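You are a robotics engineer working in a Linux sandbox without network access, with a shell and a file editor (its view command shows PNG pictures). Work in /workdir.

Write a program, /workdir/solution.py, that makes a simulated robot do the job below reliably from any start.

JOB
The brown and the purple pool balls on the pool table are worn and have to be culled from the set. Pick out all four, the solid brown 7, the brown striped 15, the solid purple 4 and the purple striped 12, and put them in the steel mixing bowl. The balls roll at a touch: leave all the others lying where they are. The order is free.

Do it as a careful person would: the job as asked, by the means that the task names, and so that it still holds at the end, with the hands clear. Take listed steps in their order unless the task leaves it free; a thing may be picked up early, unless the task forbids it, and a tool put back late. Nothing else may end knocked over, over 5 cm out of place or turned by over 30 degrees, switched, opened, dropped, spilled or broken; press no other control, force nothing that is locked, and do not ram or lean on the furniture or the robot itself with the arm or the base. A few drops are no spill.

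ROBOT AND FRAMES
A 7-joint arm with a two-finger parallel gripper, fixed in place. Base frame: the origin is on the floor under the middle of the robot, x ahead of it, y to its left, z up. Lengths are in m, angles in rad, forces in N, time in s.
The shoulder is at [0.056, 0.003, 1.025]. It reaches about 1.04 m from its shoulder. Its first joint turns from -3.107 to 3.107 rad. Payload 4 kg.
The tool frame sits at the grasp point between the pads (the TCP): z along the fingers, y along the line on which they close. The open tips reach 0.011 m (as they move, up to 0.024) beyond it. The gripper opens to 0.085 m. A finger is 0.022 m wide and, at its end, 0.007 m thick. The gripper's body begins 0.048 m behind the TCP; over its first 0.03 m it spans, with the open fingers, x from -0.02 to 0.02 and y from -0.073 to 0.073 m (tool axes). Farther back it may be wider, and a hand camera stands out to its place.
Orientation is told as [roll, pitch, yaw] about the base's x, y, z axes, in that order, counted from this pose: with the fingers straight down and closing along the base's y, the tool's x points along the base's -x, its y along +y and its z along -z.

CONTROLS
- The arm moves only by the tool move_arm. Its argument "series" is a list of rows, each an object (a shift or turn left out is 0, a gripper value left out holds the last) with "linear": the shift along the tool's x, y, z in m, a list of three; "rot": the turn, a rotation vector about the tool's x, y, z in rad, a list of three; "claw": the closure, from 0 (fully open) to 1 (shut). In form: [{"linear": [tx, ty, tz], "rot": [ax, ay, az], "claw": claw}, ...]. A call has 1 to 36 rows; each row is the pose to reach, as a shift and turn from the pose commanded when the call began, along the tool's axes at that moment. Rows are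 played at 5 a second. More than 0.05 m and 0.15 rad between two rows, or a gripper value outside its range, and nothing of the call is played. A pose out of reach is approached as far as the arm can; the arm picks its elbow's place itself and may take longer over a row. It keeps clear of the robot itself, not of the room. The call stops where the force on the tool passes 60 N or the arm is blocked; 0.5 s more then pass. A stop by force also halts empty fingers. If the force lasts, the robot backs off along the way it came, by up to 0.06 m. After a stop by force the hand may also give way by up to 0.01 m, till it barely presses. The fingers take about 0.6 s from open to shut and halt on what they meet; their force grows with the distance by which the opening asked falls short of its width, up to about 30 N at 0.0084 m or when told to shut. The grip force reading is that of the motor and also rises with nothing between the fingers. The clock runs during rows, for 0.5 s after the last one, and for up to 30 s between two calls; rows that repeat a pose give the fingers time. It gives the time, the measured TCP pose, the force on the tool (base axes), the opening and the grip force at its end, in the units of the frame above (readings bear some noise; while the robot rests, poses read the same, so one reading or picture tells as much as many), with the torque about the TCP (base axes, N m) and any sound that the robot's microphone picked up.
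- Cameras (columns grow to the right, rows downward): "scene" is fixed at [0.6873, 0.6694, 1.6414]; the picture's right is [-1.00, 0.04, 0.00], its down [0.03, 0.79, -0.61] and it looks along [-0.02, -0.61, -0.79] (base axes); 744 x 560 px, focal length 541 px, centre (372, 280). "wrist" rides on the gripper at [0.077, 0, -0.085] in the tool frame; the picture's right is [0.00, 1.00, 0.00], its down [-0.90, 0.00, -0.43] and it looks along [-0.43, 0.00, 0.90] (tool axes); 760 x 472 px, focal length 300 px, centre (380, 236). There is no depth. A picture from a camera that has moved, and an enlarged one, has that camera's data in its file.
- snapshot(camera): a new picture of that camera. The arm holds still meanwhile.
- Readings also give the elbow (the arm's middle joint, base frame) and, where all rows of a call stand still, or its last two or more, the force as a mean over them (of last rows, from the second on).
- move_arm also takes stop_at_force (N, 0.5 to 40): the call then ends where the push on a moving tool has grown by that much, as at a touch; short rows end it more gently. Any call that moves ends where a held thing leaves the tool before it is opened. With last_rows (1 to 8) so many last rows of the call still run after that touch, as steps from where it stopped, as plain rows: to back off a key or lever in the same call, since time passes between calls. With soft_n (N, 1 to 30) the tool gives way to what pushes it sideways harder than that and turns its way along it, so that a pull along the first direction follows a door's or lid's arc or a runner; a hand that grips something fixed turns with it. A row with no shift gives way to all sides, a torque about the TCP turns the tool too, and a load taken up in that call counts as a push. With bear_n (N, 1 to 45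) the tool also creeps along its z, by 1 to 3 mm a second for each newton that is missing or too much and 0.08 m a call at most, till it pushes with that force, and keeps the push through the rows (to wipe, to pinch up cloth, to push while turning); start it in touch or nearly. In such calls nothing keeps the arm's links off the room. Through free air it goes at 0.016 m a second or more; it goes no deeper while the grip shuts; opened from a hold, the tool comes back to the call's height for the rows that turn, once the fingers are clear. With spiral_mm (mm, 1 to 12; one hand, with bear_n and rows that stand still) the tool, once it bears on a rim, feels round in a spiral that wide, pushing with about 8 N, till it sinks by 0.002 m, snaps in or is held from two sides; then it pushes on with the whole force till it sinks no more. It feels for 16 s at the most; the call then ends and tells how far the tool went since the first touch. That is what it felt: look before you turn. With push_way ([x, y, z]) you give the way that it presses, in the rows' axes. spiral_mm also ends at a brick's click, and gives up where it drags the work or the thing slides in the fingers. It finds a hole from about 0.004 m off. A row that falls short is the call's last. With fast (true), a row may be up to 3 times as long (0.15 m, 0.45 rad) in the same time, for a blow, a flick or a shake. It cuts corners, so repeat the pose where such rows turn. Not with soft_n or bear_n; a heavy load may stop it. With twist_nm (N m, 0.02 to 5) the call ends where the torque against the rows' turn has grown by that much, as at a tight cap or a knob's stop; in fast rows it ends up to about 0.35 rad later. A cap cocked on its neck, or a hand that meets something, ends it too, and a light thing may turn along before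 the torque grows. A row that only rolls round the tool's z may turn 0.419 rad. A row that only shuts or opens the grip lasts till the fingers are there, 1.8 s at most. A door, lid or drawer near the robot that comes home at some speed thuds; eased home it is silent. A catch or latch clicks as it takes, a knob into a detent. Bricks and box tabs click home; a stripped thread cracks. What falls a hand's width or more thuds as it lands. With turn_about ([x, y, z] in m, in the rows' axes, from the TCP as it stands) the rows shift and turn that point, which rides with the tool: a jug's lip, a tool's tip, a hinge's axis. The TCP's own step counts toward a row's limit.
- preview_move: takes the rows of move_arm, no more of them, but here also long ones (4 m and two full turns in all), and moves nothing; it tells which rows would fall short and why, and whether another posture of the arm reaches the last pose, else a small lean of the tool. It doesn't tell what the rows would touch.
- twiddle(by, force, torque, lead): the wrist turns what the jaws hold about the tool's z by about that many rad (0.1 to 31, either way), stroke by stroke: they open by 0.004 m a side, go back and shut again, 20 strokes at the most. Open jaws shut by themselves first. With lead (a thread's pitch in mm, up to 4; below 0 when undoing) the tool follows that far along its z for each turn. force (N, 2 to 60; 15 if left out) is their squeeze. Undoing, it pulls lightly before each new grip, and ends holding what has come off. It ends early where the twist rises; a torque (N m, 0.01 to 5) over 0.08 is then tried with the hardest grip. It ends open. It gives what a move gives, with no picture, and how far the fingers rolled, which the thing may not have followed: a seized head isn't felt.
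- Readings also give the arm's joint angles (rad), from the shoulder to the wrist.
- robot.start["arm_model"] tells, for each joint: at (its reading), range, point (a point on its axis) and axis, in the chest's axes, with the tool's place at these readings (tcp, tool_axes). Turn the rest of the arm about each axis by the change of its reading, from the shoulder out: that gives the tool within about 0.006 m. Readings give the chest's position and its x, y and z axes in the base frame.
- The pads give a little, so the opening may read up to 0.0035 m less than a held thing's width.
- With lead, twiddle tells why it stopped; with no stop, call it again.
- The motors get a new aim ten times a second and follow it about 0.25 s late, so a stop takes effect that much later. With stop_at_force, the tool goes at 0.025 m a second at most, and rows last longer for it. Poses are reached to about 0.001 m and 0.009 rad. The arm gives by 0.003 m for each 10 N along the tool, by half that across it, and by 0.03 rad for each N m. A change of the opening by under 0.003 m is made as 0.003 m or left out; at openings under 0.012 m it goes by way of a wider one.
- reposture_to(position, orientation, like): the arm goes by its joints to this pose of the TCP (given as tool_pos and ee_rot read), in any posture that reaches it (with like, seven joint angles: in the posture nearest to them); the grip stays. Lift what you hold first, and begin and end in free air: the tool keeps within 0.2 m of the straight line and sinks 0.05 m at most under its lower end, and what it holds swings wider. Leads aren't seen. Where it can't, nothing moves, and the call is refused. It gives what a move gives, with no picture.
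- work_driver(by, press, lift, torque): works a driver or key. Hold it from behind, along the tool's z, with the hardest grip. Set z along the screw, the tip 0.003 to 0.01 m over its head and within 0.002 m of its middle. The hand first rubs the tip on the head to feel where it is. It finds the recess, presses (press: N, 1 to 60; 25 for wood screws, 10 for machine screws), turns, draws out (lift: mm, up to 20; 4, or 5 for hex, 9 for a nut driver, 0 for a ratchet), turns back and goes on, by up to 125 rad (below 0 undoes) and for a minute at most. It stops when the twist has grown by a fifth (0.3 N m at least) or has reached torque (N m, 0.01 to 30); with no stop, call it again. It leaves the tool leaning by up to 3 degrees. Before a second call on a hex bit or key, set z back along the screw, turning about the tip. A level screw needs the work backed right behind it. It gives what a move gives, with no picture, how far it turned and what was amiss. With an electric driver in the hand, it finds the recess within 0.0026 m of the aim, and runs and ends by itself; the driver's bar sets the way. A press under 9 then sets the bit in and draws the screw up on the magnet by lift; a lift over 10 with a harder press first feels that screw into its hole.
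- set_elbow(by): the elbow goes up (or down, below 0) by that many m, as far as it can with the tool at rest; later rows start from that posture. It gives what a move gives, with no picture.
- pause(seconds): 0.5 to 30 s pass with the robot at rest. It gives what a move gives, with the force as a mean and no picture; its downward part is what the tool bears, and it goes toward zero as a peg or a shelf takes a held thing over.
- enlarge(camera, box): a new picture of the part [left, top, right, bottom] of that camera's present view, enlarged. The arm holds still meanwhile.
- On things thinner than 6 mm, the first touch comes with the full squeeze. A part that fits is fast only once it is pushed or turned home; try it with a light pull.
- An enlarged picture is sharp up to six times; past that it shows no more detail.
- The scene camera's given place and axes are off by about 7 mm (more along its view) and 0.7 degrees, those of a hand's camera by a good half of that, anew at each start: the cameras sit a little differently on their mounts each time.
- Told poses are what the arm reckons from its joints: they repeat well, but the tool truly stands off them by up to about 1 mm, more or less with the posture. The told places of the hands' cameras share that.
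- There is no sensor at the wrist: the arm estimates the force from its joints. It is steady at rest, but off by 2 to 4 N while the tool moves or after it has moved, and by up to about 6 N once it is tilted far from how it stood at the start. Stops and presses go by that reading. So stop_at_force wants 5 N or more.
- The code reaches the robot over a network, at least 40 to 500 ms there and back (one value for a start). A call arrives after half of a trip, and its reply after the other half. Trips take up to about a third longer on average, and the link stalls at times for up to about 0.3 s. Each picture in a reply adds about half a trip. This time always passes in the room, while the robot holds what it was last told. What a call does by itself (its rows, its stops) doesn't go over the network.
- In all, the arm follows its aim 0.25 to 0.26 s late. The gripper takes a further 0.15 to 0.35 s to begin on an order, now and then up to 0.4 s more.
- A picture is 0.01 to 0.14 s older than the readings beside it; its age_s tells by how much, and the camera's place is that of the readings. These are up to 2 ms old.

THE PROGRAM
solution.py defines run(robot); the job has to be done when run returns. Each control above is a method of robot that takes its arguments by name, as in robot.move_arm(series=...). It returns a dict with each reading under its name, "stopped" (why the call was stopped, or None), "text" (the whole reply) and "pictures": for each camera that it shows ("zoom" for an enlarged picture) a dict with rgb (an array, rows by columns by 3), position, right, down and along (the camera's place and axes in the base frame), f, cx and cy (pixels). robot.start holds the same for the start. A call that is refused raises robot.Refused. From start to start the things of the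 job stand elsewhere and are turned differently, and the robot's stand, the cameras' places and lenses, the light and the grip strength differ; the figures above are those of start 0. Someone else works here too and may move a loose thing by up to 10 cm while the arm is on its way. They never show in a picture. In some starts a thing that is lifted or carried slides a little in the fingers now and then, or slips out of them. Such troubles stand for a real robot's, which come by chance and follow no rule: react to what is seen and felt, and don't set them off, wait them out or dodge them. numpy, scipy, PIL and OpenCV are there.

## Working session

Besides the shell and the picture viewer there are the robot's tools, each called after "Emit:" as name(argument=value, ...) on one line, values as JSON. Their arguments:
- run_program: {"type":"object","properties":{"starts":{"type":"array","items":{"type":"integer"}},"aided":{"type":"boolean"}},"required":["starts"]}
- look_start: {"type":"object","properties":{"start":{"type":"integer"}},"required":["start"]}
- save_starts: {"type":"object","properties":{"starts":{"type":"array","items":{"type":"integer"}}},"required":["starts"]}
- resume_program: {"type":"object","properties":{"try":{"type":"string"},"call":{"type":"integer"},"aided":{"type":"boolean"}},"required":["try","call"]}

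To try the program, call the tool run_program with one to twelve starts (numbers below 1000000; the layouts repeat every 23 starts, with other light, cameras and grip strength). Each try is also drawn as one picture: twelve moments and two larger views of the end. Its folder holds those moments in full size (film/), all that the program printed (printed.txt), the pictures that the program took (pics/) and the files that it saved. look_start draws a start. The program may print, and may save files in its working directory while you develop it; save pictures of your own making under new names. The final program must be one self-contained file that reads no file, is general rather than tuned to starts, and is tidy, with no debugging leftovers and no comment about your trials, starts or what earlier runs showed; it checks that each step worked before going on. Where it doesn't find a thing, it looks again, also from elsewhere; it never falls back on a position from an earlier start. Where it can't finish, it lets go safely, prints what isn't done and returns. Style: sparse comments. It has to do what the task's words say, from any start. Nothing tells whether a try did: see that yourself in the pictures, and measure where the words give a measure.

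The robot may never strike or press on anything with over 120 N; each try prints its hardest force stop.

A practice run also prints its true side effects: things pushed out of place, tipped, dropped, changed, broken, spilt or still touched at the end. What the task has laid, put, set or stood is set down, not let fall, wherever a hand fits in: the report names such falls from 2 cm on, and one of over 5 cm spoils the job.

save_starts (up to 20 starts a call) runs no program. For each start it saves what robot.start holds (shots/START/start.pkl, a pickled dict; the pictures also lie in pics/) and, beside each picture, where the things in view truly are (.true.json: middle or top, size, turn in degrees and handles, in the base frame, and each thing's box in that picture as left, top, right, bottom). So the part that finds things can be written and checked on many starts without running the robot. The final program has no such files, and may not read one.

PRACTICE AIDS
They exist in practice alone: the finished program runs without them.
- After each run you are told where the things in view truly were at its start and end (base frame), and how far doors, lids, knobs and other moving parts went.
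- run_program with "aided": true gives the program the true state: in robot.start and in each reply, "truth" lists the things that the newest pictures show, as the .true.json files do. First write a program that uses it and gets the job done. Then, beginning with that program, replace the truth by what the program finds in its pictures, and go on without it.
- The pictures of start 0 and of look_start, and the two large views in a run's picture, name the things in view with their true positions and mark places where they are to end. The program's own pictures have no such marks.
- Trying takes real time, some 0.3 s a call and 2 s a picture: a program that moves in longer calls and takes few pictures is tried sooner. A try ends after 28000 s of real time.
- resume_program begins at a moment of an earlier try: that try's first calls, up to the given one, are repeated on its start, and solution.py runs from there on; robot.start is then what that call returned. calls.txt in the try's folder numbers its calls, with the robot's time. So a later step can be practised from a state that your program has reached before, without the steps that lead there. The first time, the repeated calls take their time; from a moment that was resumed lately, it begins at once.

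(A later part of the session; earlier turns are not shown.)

View /tmp/m0.png

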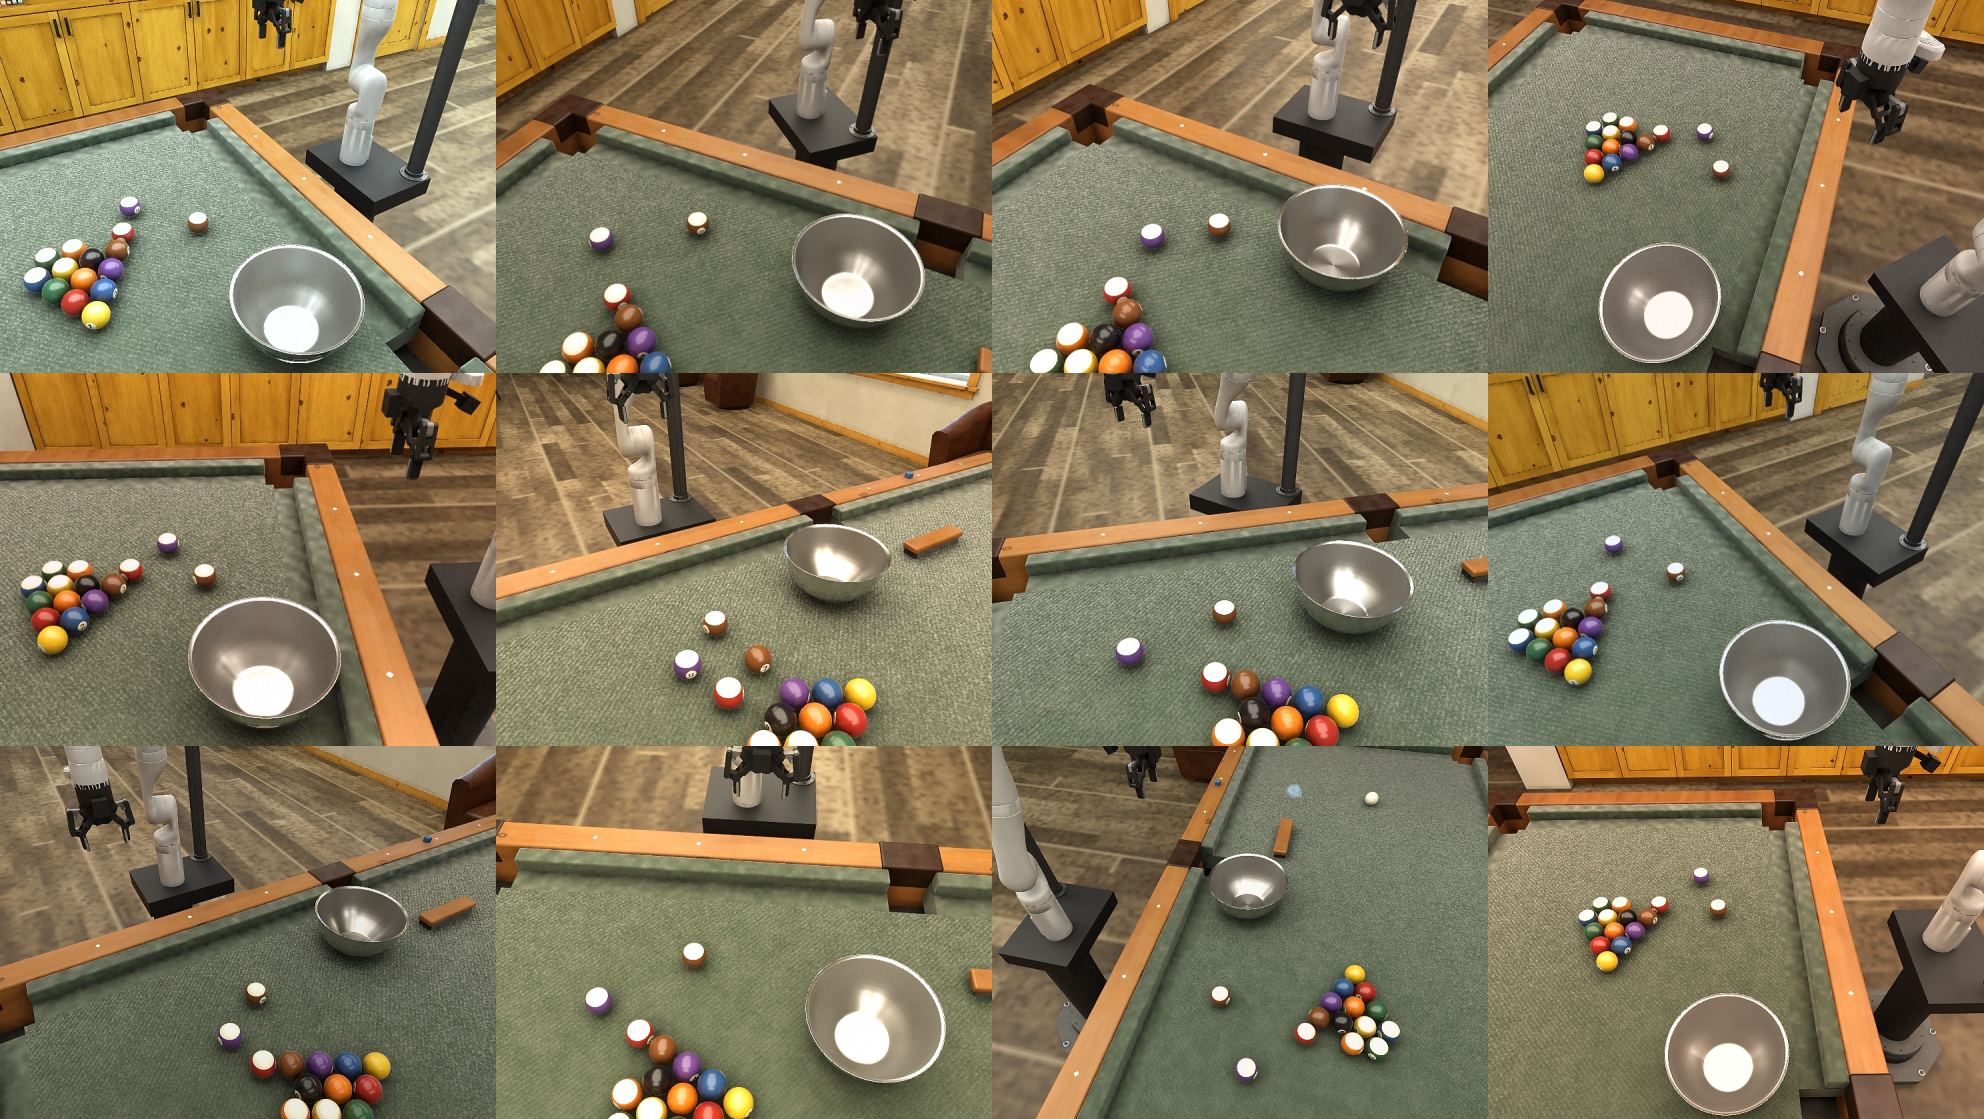

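```bash
cd /workdir; python3 -c "
import json,pickle,numpy as np
np.set_printoptions(precision=3,suppress=True,linewidth=200)
for i in range(15,23):
    d=pickle.load(open(f'shots/{i}/start.pkl','rb'))
    t=json.load(open(f'shots/{i}/pics/000_scene.true.json'))['things']
    sh=np.array([0.06,0])
    balls=np.array([x['centre'] for x in t if x['name']=='pool ball'])
    print(i,d['tool_pos'],'ball r',np.linalg.norm(balls[:,:2]-sh[:2],axis=1),'az',np.degrees(np.arctan2(*(balls[:,1::-1]-sh[1::-1]).T)).round(), 'edge',np.degrees(np.arctan2(*(balls[-1]-balls[-2])[1::-1])).round(),[(x['name'],x.get('top') or x.get('centre'),x['size']) for x in t if x['name']!='pool ball'])
    if i==17: print(t)
names=set()
for i in range(23):
  for c in ('scene','wrist'):
    for x in json.load(open(f'shots/{i}/pics/000_{c}.true.json'))['things']:
        names.add((x['name'],tuple(x['size'])))
print(names)
"
python3 -c "
import cv2,numpy as np
a=cv2.imread('shots/4/pics/000_scene.png')[90:300,110:270]
b=cv2.imread('shots/3/pics/000_scene.png')[0:210,570:730]
c=cv2.imread('shots/6/pics/000_scene.png')[30:240,130:290]
d=cv2.imread('shots/15/pics/000_scene.png')[10:220,584:744]
cv2.imwrite('/tmp/m1.png',cv2.resize(np.hstack([a,b,c,d]),None,fx=3,fy=3,interpolation=cv2.INTER_CUBIC))
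"
```

```text
15 [0.2464, -0.2852, 1.201] ball r [0.676 0.814 0.938 0.958] az [-60. -67. -57. -54.] edge 15.0 [('mixing bowl', [0.692, -0.261, 0.774], [0.089, 0.089])]
16 [0.3724, 0.0549, 1.1369] ball r [0.69  0.807 0.898 0.93 ] az [ -3. -12.  -1.   3.] edge 60.0 [('mixing bowl', [0.627, 0.269, 0.774], [0.089, 0.089])]
17 [0.3715, -0.0579, 1.1775] ball r [0.644 0.735 0.776 0.879] az [ -5. -12.  -2.  -0.] edge 9.0 []
[{'name': 'pool ball', 'centre': [0.702, -0.052, 0.799], 'size': [0.057, 0.057, 0.057], 'yaw': -167.0, 'tilt': 0, 'foot_top_z': [0.77, 0.827], 'box': [310, 357, 348, 396]}, {'name': 'pool ball', 'centre': [0.779, -0.152, 0.799], 'size': [0.057, 0.057, 0.057], 'yaw': -98.0, 'tilt': 0, 'foot_top_z': [0.77, 0.827], 'box': [266, 416, 309, 460]}, {'name': 'pool ball', 'centre': [0.836, -0.022, 0.799], 'size': [0.057, 0.057, 0.057], 'yaw': -90.0, 'tilt': 0, 'foot_top_z': [0.77, 0.827], 'box': [372, 408, 414, 452]}, {'name': 'pool ball', 'centre': [0.939, -0.006, 0.799], 'size': [0.057, 0.057, 0.057], 'yaw': -50.0, 'tilt': 0, 'foot_top_z': [0.77, 0.827], 'box': [425, 458, 471, 506]}]
18 [0.4564, -0.0484, 1.114] ball r [0.688 0.828 0.882 0.904] az [31. 18. 34. 38.] edge 105.0 [('mixing bowl', [0.481, 0.581, 0.774], [0.089, 0.089])]
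19 [0.3584, -0.1119, 1.1923] ball r [0.663 0.821 0.9   0.929] az [ -6. -20.  -4.  -0.] edge 60.0 [('mixing bowl', [0.696, 0.39, 0.774], [0.089, 0.089])]
20 [0.3889, -0.2454, 1.1125] ball r [0.692 0.783 0.9   0.929] az [ -2. -10.  -4.  -0.] edge 60.0 []
21 [0.4572, 0.0523, 1.0869] ball r [0.628 0.797 0.855 0.881] az [ -7. -19.  -7.  -4.] edge 60.0 [('mixing bowl', [0.841, 0.295, 0.774], [0.089, 0.089])]
22 [0.3823, 0.2551, 1.17] ball r [0.64  0.808 0.912 0.935] az [-14. -25. -10.  -7.] edge 60.0 [('mixing bowl', [0.68, 0.228, 0.774], [0.089, 0.089])]
{('pool ball', (0.057, 0.057, 0.057)), ('steel mixing bowl', (0.26, 0.256, 0.125)), ('mixing bowl', (0.089, 0.089))}
```

View /tmp/m1.png

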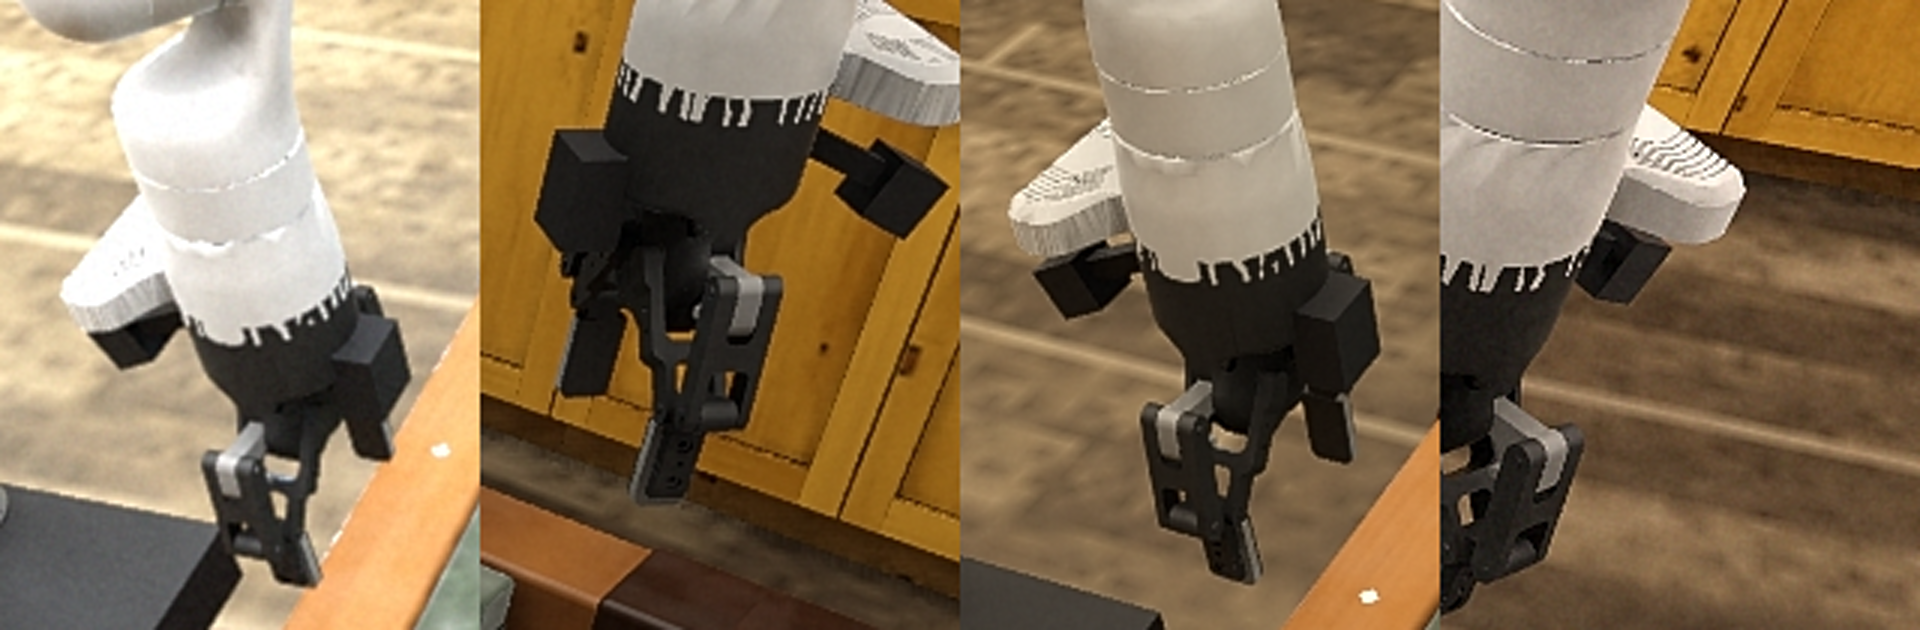

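```bash
mkdir -p /workdir/dev; cd /workdir; cat > dev/explore1.py <<'EOF'
import numpy as np, pickle, time
from scipy.spatial.transform import Rotation as Rot
R0=np.diag([-1.,1,-1])
def rpy(R): return Rot.from_matrix(R@R0.T).as_euler('xyz').tolist()
def pose(r): return np.array(r['tool_pos']), Rot.from_euler('xyz',r['ee_rot']).as_matrix()@R0
def frame(az,tilt,roll=0):
    z=np.array([np.sin(tilt)*np.cos(az),np.sin(tilt)*np.sin(az),-np.cos(tilt)])
    x=np.array([np.cos(tilt)*np.cos(az),np.cos(tilt)*np.sin(az),np.sin(tilt)])
    return np.column_stack([x,np.cross(z,x),z])@Rot.from_rotvec([0,0,roll]).as_matrix()
def run(robot):
    log=[]
    st={'r':robot.start}
    def keep(tag,r):
        st['r']=r; log.append((tag,r)); print(tag,r.get('time'),r.get('tool_pos'),r.get('ee_rot'),r.get('gripper_width'),r.get('joint angles'),r['stopped'],list(r.get('pictures',{})))
        return r
    def go(tag,p,R,claw=None):
        p0,Ra=pose(st['r'])
        d=Ra.T@(np.array(p)-p0); w=Rot.from_matrix(Ra.T@R).as_rotvec()
        n=int(max(np.linalg.norm(d)/0.04,np.linalg.norm(w)/0.12,2))+1
        rows=[{'linear':(d*k/n).tolist(),'rot':(w*k/n).tolist()} for k in range(1,n+1)]
        rows+= [dict(rows[-1])]*2
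        if claw is not None:
            for x in rows: x['claw']=claw
        r=keep(tag,robot.move_arm(series=rows))
        q,Q=pose(r); print('   err',(q-p).round(4),Rot.from_matrix(R.T@Q).as_rotvec().round(4))
        return r
    r=keep('repost',robot.reposture_to(position=[0.55,0,1.15],orientation=rpy(frame(0,0.3)),like=[0,0.4,0,1.2,0,1.2,0]))
    print(r['text'])
    pv=robot.preview_move(series=[{'linear':[0.1,0,0]},{'linear':[0.6,0,0]}]); print(pv)
    r=go('v1',[0.75,-0.05,1.1],frame(0,0.6)); print(r['text'])
    r=keep('snap',robot.snapshot(camera='wrist')); print(r['text'])
    go('v2',[0.88,-0.03,0.95],frame(0,0.8))
    go('v3',[0.88,-0.03,0.95],frame(0,0.8,1.2))
    go('v4',[0.88,-0.03,0.95],frame(0,0.8,-1.2))
    go('v5',[0.92,-0.03,0.87],frame(0,0.95))
    go('v6',[0.7,0.2,1.1],frame(0.3,0.5))
    go('v7',[0.68,0.36,1.02],frame(0.5,0.3))
    c=robot.start['pictures']['scene']
    P=c['position']+0.55*c['along']+0.06*-c['right']
    z=-c['right']; x=-c['down']
    R=np.column_stack([x,np.cross(z,x),z])
    go('mid',[0.7,0.33,1.2],frame(0.2,0.9))
    go('side',P,R,claw=0.25)
    box=[372-130,280-110,372+170,280+110]
    keep('side_z',robot.enlarge(camera='scene',box=box))
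    keep('side_z2',robot.enlarge(camera='scene',box=[372-100,280-60,372+60,280+60]))
    R=R@Rot.from_rotvec([0,0,np.pi/2]).as_matrix()
    go('face',P,R)
    keep('face_z',robot.enlarge(camera='scene',box=box))
    keep('face_z2',robot.enlarge(camera='scene',box=[372-100,280-70,372+80,280+70]))
    for cl in (0.2,0.3,0.15,0.4,0.0):
        go('claw%.2f'%cl,P,R,claw=cl)
    pickle.dump(log,open('log.pkl','wb'))
EOF
cp dev/explore1.py solution.py
```

```text
(no output)
```

Emit:
run_program(starts=[0])

```text
start 0: the program crashed; ended at 11 s after 4 calls; force stops 0; side effects: none; picture: runs/003_start0/film.png
truly, at the start (base frame, m): pool ball middle [0.742, -0.095, 0.799], turned -107.0 degrees; mixing bowl top [0.711, 0.388, 0.774], turned -98.0 degrees; pool ball middle [0.803, -0.244, 0.799], turned -91.0 degrees; pool ball middle [0.958, -0.059, 0.799], turned 67.0 degrees; pool ball middle [0.989, -0.006, 0.799], turned -50.0 degrees
truly, at the end (base frame, m): pool ball middle [0.742, -0.095, 0.799], turned -107.0 degrees; mixing bowl top [0.711, 0.388, 0.774], turned -98.0 degrees; pool ball middle [0.803, -0.244, 0.799], turned -91.0 degrees; pool ball middle [0.958, -0.059, 0.799], turned 67.0 degrees; pool ball middle [0.989, -0.006, 0.799], turned -50.0 degrees; pool ball middle [0.928, -0.112, 0.799], turned -28.0 degrees; pool ball middle [1.019, -0.059, 0.799], turned -176.0 degrees; pool ball middle [1.019, 0.047, 0.799], turned 50.0 degrees; pool ball middle [1.05, -0.006, 0.799], turned 112.0 degrees; pool ball middle [1.05, -0.112, 0.799], turned -126.0 degrees; pool ball middle [1.08, -0.059, 0.799], turned 123.0 degrees
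repost 7.6 [0.5496, -0.0001, 1.1503] [-0.003, 0.295, -3.14] 0.0853 [-0.108, 0.209, -0.134, 1.333, 0.031, 1.306, -0.019] None []
time: 7.6
tool_pos: [0.5496, -0.0001, 1.1503]
ee_rot: [-0.003, 0.295, -3.14]
contact_force: [1.6, 1.2, -0.1]
ft_torque: [-0.36, 0.23, 0.02]
gripper_width: 0.0853
grasp_force: 0.0
joint angles: [-0.108, 0.209, -0.134, 1.333, 0.031, 1.306, -0.019]
elbow: [0.1449, -0.015, 1.4369]
chest position: [-0.0, -0.0002, 1.0248]
chest axes: [[1.0, 0.0, 0.0], [0.0, 1.0, 0.0], [0.0, 0.0, 1.0]]
{'stopped': None, 'text': 'would fall short: row 2 (row 2: joint 4 at its end (1 is at the shoulder); short by 0.427 m and 0.0 rad; no clear posture reaches the last pose from here)', 'would fall short': 'row 2 (row 2: joint 4 at its end (1 is at the shoulder); short by 0.427 m and 0.0 rad; no clear posture reaches the last pose from here)', 'pictures': {}}
v1 10.4 [0.7508, -0.0508, 1.1006] [-0.002, 0.604, 3.138] 0.0853 [-0.164, 0.515, -0.113, 1.175, 0.014, 0.853, 0.073] None []
   err [ 0.0008 -0.0008  0.0006] [-0.     0.004  0.003]
time: 10.4
tool_pos: [0.7508, -0.0508, 1.1006]
ee_rot: [-0.002, 0.604, 3.138]
contact_force: [1.6, 2.2, -1.4]
mean force: [1.65, 2.08, -1.26]
ft_torque: [-0.36, -0.04, -0.42]
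gripper_width: 0.0853
grasp_force: 0.0
joint angles: [-0.164, 0.515, -0.113, 1.175, 0.014, 0.853, 0.073]
elbow: [0.2631, -0.0389, 1.391]
joints allow a turn about the tool's z of: [3.491, -3.491]
chest position: [-0.0, -0.0002, 1.0248]
chest axes: [[1.0, 0.0, 0.0], [0.0, 1.0, 0.0], [0.0, 0.0, 1.0]]
snap None None None None None None ['wrist']
taken
Traceback (most recent call last):
  File "solution.py", line 32, in run
    go('v2',[0.88,-0.03,0.95],frame(0,0.8))
    ~~^^^^^^^^^^^^^^^^^^^^^^^^^^^^^^^^^^^^^
  File "solution.py", line 17, in go
    p0,Ra=pose(st['r'])
          ~~~~^^^^^^^^^
  File "solution.py", line 5, in pose
    def pose(r): return np.array(r['tool_pos']), Rot.from_euler('xyz',r['ee_rot']).as_matrix()@R0
                                 ~^^^^^^^^^^^^
KeyError: 'tool_pos'
```

```bash
cd /workdir; python3 - <<'EOF'
s=open('dev/explore1.py').read()
s=s.replace("st['r']=r; log.append((tag,r));","st['r']=r if 'tool_pos' in r else st['r']; log.append((tag,{**st['r'],'pictures':r['pictures']}));")
s=s.replace("        return r\n    r=keep('repost'","        if tag[0]=='v': keep(tag+'_w',robot.snapshot(camera='wrist'))\n        return r\n    r=keep('repost'")
s=s.replace("    r=keep('snap',robot.snapshot(camera='wrist')); print(r['text'])\n","")
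s=s.replace("; print(r['text'])","").replace("    print(r['text'])\n","").replace("; print(pv)","")
open('dev/explore1.py','w').write(s)
EOF
cp dev/explore1.py solution.py
```

```text
(no output)
```

Emit:
run_program(starts=[0])

```text
start 0: the program ran to its end; ended at 56 s after 28 calls; force stops 0; side effects: none; picture: runs/004_start0/film.png
truly, at the start (base frame, m): pool ball middle [0.742, -0.095, 0.799], turned -107.0 degrees; mixing bowl top [0.711, 0.388, 0.774], turned -98.0 degrees; pool ball middle [0.803, -0.244, 0.799], turned -91.0 degrees; pool ball middle [0.958, -0.059, 0.799], turned 67.0 degrees; pool ball middle [0.989, -0.006, 0.799], turned -50.0 degrees
truly, at the end (base frame, m): pool ball middle [0.742, -0.095, 0.799], turned -107.0 degrees; mixing bowl top [0.711, 0.388, 0.774], turned -98.0 degrees; pool ball middle [0.803, -0.244, 0.799], turned -91.0 degrees; pool ball middle [0.958, -0.059, 0.799], turned 67.0 degrees; pool ball middle [0.989, -0.006, 0.799], turned -50.0 degrees; steel mixing bowl middle [0.711, 0.388, 0.832], turned -98.0 degrees
.314, 1.164, 0.504, 0.358, 0.894] None []
   err [-0.0008  0.0001  0.0001] [ 0.0036 -0.0026 -0.0016]
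v4_w None None None None None None ['wrist']
v5 26.8 [0.9206, -0.0296, 0.8703] [0.001, 0.955, -3.14] 0.0853 [-0.091, 1.033, -0.084, 1.201, -0.042, -0.044, 0.129] None []
   err [0.0006 0.0004 0.0003] [ 0.0003  0.005  -0.0009]
v5_w None None None None None None ['wrist']
v6 30.7 [0.6999, 0.1994, 1.1005] [-0.002, 0.499, -2.84] 0.0853 [0.29, 0.518, -0.016, 1.11, 0.009, 1.014, -0.003] None []
   err [-0.0001 -0.0006  0.0005] [ 0.0028 -0.001  -0.0014]
v6_w None None None None None None ['wrist']
v7 33.6 [0.6811, 0.3603, 1.0199] [-0.005, 0.302, -2.646] 0.0853 [0.508, 0.838, -0.051, 0.709, 0.045, 1.297, -0.045] None []
   err [ 0.0011  0.0003 -0.0001] [0.0037 0.002  0.0042]
v7_w None None None None None None ['wrist']
mid 36.6 [0.6999, 0.3306, 1.2011] [-0.002, 0.903, -2.944] 0.0853 [0.74, 0.435, 0.218, 1.185, 0.325, 0.702, -0.541] None []
   err [-0.0001  0.0006  0.0011] [0.0001 0.003  0.0015]
side 39.9 [0.735, 0.3317, 1.2052] [-1.574, 0.663, 1.531] 0.0645 [1.459, 1.07, 1.529, 1.569, -0.129, -0.065, -1.845] None []
   err [-0.0003  0.0002 -0.0008] [ 0.0006  0.0034 -0.0058]
side_z None None None None None None ['zoom']
side_z2 None None None None None None ['zoom']
face 45.1 [0.7356, 0.3316, 1.2061] [-1.564, -0.911, 1.529] 0.0645 [1.447, 0.997, 1.433, 1.566, -0.916, -0.108, -2.559] None []
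   err [0.0003 0.0001 0.0001] [-0.0018  0.0039 -0.0026]
face_z None None None None None None ['zoom']
face_z2 None None None None None None ['zoom']
claw0.20 48.0 [0.7355, 0.332, 1.2056] [-1.572, -0.918, 1.538] 0.0685 [1.447, 0.997, 1.428, 1.569, -0.918, -0.122, -2.562] None []
   err [ 0.0002  0.0005 -0.0004] [-0.0009 -0.0016  0.0044]
claw0.30 49.9 [0.7354, 0.3309, 1.2058] [-1.574, -0.909, 1.538] 0.0592 [1.447, 0.993, 1.424, 1.571, -0.911, -0.126, -2.557] None []
   err [ 0.0001 -0.0006 -0.0002] [ 0.0011 -0.0017 -0.0046]
claw0.15 51.7 [0.7354, 0.331, 1.2068] [-1.575, -0.918, 1.537] 0.0725 [1.447, 0.993, 1.426, 1.571, -0.916, -0.124, -2.559] None []
   err [ 0.0001 -0.0005  0.0008] [ 0.0028 -0.001   0.0044]
claw0.40 53.7 [0.7353, 0.3321, 1.2057] [-1.561, -0.909, 1.529] 0.0512 [1.449, 0.995, 1.431, 1.566, -0.916, -0.108, -2.553] None []
   err [-0.      0.0006 -0.0003] [-0.0048  0.0039 -0.0046]
claw0.00 55.6 [0.7356, 0.3312, 1.2056] [-1.576, -0.918, 1.54] 0.0853 [1.447, 0.993, 1.421, 1.573, -0.918, -0.129, -2.559] None []
   err [ 0.0003 -0.0003 -0.0004] [ 0.0015 -0.0029  0.0044]
```

```bash
cd /workdir; ls runs/004_start0 runs/004_start0/pics; cat runs/004_start0/calls.txt | cut -c1-150 | head -8; python3 -c "
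import pickle,cv2,numpy as np
L=dict(pickle.load(open('runs/004_start0/log.pkl','rb')))
ims=[L['v%d_w'%i]['pictures']['wrist']['rgb'][...,::-1] for i in (1,2,3,5,6,7)]
cv2.imwrite('/tmp/m0.png',np.vstack([np.hstack(ims[k:k+2]) for k in (0,2,4)]))
for t in ('side_z','side_z2','face_z','face_z2'):
    p=L[t]['pictures']['zoom']; print({k:(v if k!='rgb' else v.shape) for k,v in p.items()})
"
```

```text
runs/004_start0:
calls.txt
film
film.png
log.pkl
pics
printed.txt
solution.py

runs/004_start0/pics:
000_scene.json
000_scene.png
000_wrist.json
000_wrist.png
005_wrist.json
005_wrist.png
008_wrist.json
008_wrist.png
010_wrist.json
010_wrist.png
013_wrist.json
013_wrist.png
015_wrist.json
015_wrist.png
018_wrist.json
018_wrist.png
020_wrist.json
020_wrist.png
024_zoom.json
024_zoom.png
025_zoom.json
025_zoom.png
028_zoom.json
028_zoom.png
029_zoom.json
029_zoom.png
1 7.6 s reposture_to
2 8.0 s preview_move
3 10.4 s move_arm
4 10.8 s snapshot
5 13.2 s move_arm
6 13.6 s snapshot
7 17.1 s move_arm
8 17.4 s snapshot
{'position': array([0.6873, 0.6694, 1.6414]), 'right': array([-0.9994,  0.0355,  0.    ]), 'down': array([ 0.0281,  0.7912, -0.6109]), 'along': array([-0.0217, -0.6105, -0.7917]), 'f': 1342.5, 'cx': 322.4, 'cy': 280.0, 'age_s': 0.048, 'rgb': (560, 744, 3)}
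{'position': array([0.6873, 0.6694, 1.6414]), 'right': array([-0.9994,  0.0355,  0.    ]), 'down': array([ 0.0281,  0.7912, -0.6109]), 'along': array([-0.0217, -0.6105, -0.7917]), 'f': 2517.1, 'cx': 465.0, 'cy': 280.0, 'age_s': 0.049, 'rgb': (560, 744, 3)}
{'position': array([0.6873, 0.6694, 1.6414]), 'right': array([-0.9994,  0.0355,  0.    ]), 'down': array([ 0.0281,  0.7912, -0.6109]), 'along': array([-0.0217, -0.6105, -0.7917]), 'f': 1342.5, 'cx': 322.4, 'cy': 280.0, 'age_s': 0.046, 'rgb': (560, 744, 3)}
{'position': array([0.6873, 0.6694, 1.6414]), 'right': array([-0.9994,  0.0355,  0.    ]), 'down': array([ 0.0281,  0.7912, -0.6109]), 'along': array([-0.0217, -0.6105, -0.7917]), 'f': 2165.3, 'cx': 412.0, 'cy': 280.0, 'age_s': 0.044, 'rgb': (560, 744, 3)}
```

View /tmp/m0.png

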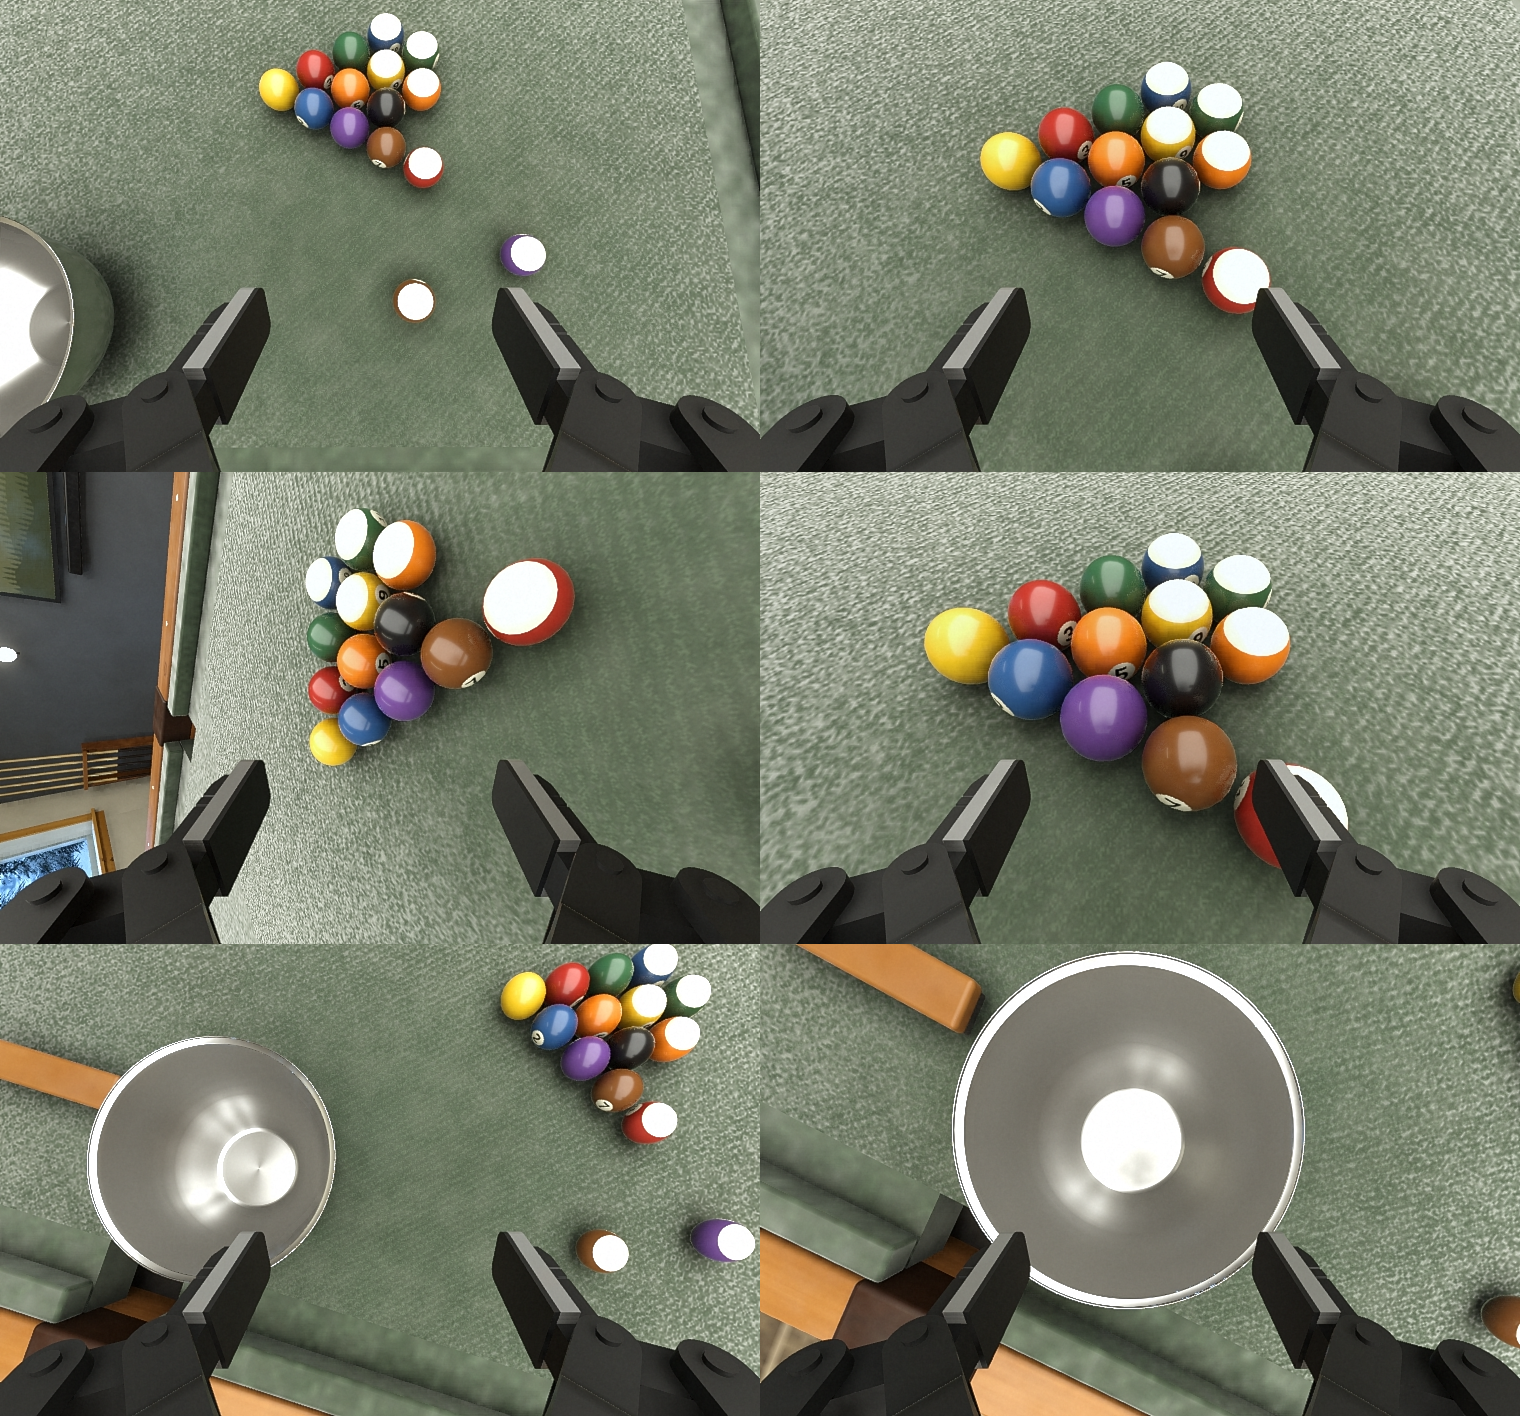

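```bash
cd /workdir; cat > dev/handgrid.py <<'EOF'
import pickle,cv2,numpy as np
from scipy.spatial.transform import Rotation as Rot
R0=np.diag([-1.,1,-1])
L=dict(pickle.load(open('runs/004_start0/log.pkl','rb')))
out=[]
for t,ax in (('side_z',0),('face_z',1)):
    r=L[t]; p=r['pictures']['zoom']; T=np.array(r['tool_pos']); R=Rot.from_euler('xyz',r['ee_rot']).as_matrix()@R0
    print(t,'cam in tool',R.T@(p['position']-T))
    s=6; zs=np.arange(40,-200,-1/s)/1000; vs=np.arange(100,-85,-1/s)/1000 if ax==0 else np.arange(80,-80,-1/s)/1000
    Z,V=np.meshgrid(zs,vs); P=T+Z[...,None]*R[:,2]+V[...,None]*R[:,ax]-p['position']
    u=p['cx']+p['f']*(P@p['right'])/(P@p['along']); v=p['cy']+p['f']*(P@p['down'])/(P@p['along'])
    im=cv2.remap(p['rgb'][...,::-1].copy(),u.astype('f4'),v.astype('f4'),cv2.INTER_CUBIC)
    im=(255*(im/255.)**0.55).astype('u1'); o=im.copy()
    for k in range(40,-200,-10):
        x=int((40-k)*s); cv2.line(im,(x,0),(x,2000),(255,255,0),1); cv2.putText(o,str(k),(x+2,12),0,0.45,(0,0,255),1)
    for k in range(int(round(vs[0]*1000)),-90,-10):
        y=int((vs[0]*1000-k)*s); cv2.line(im,(0,y),(2000,y),(255,255,0),1); cv2.putText(o,str(k),(2,y-2),0,0.45,(0,0,255),1)
    cv2.imwrite(f'/tmp/m{ax}.png',cv2.addWeighted(o,0.7,im,0.3,0))
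EOF
python3 dev/handgrid.py
```

```text
side_z cam in tool [ 0.00402259 -0.5505     -0.05933459]
face_z cam in tool [-0.5495766  -0.00132192 -0.06238293]
```

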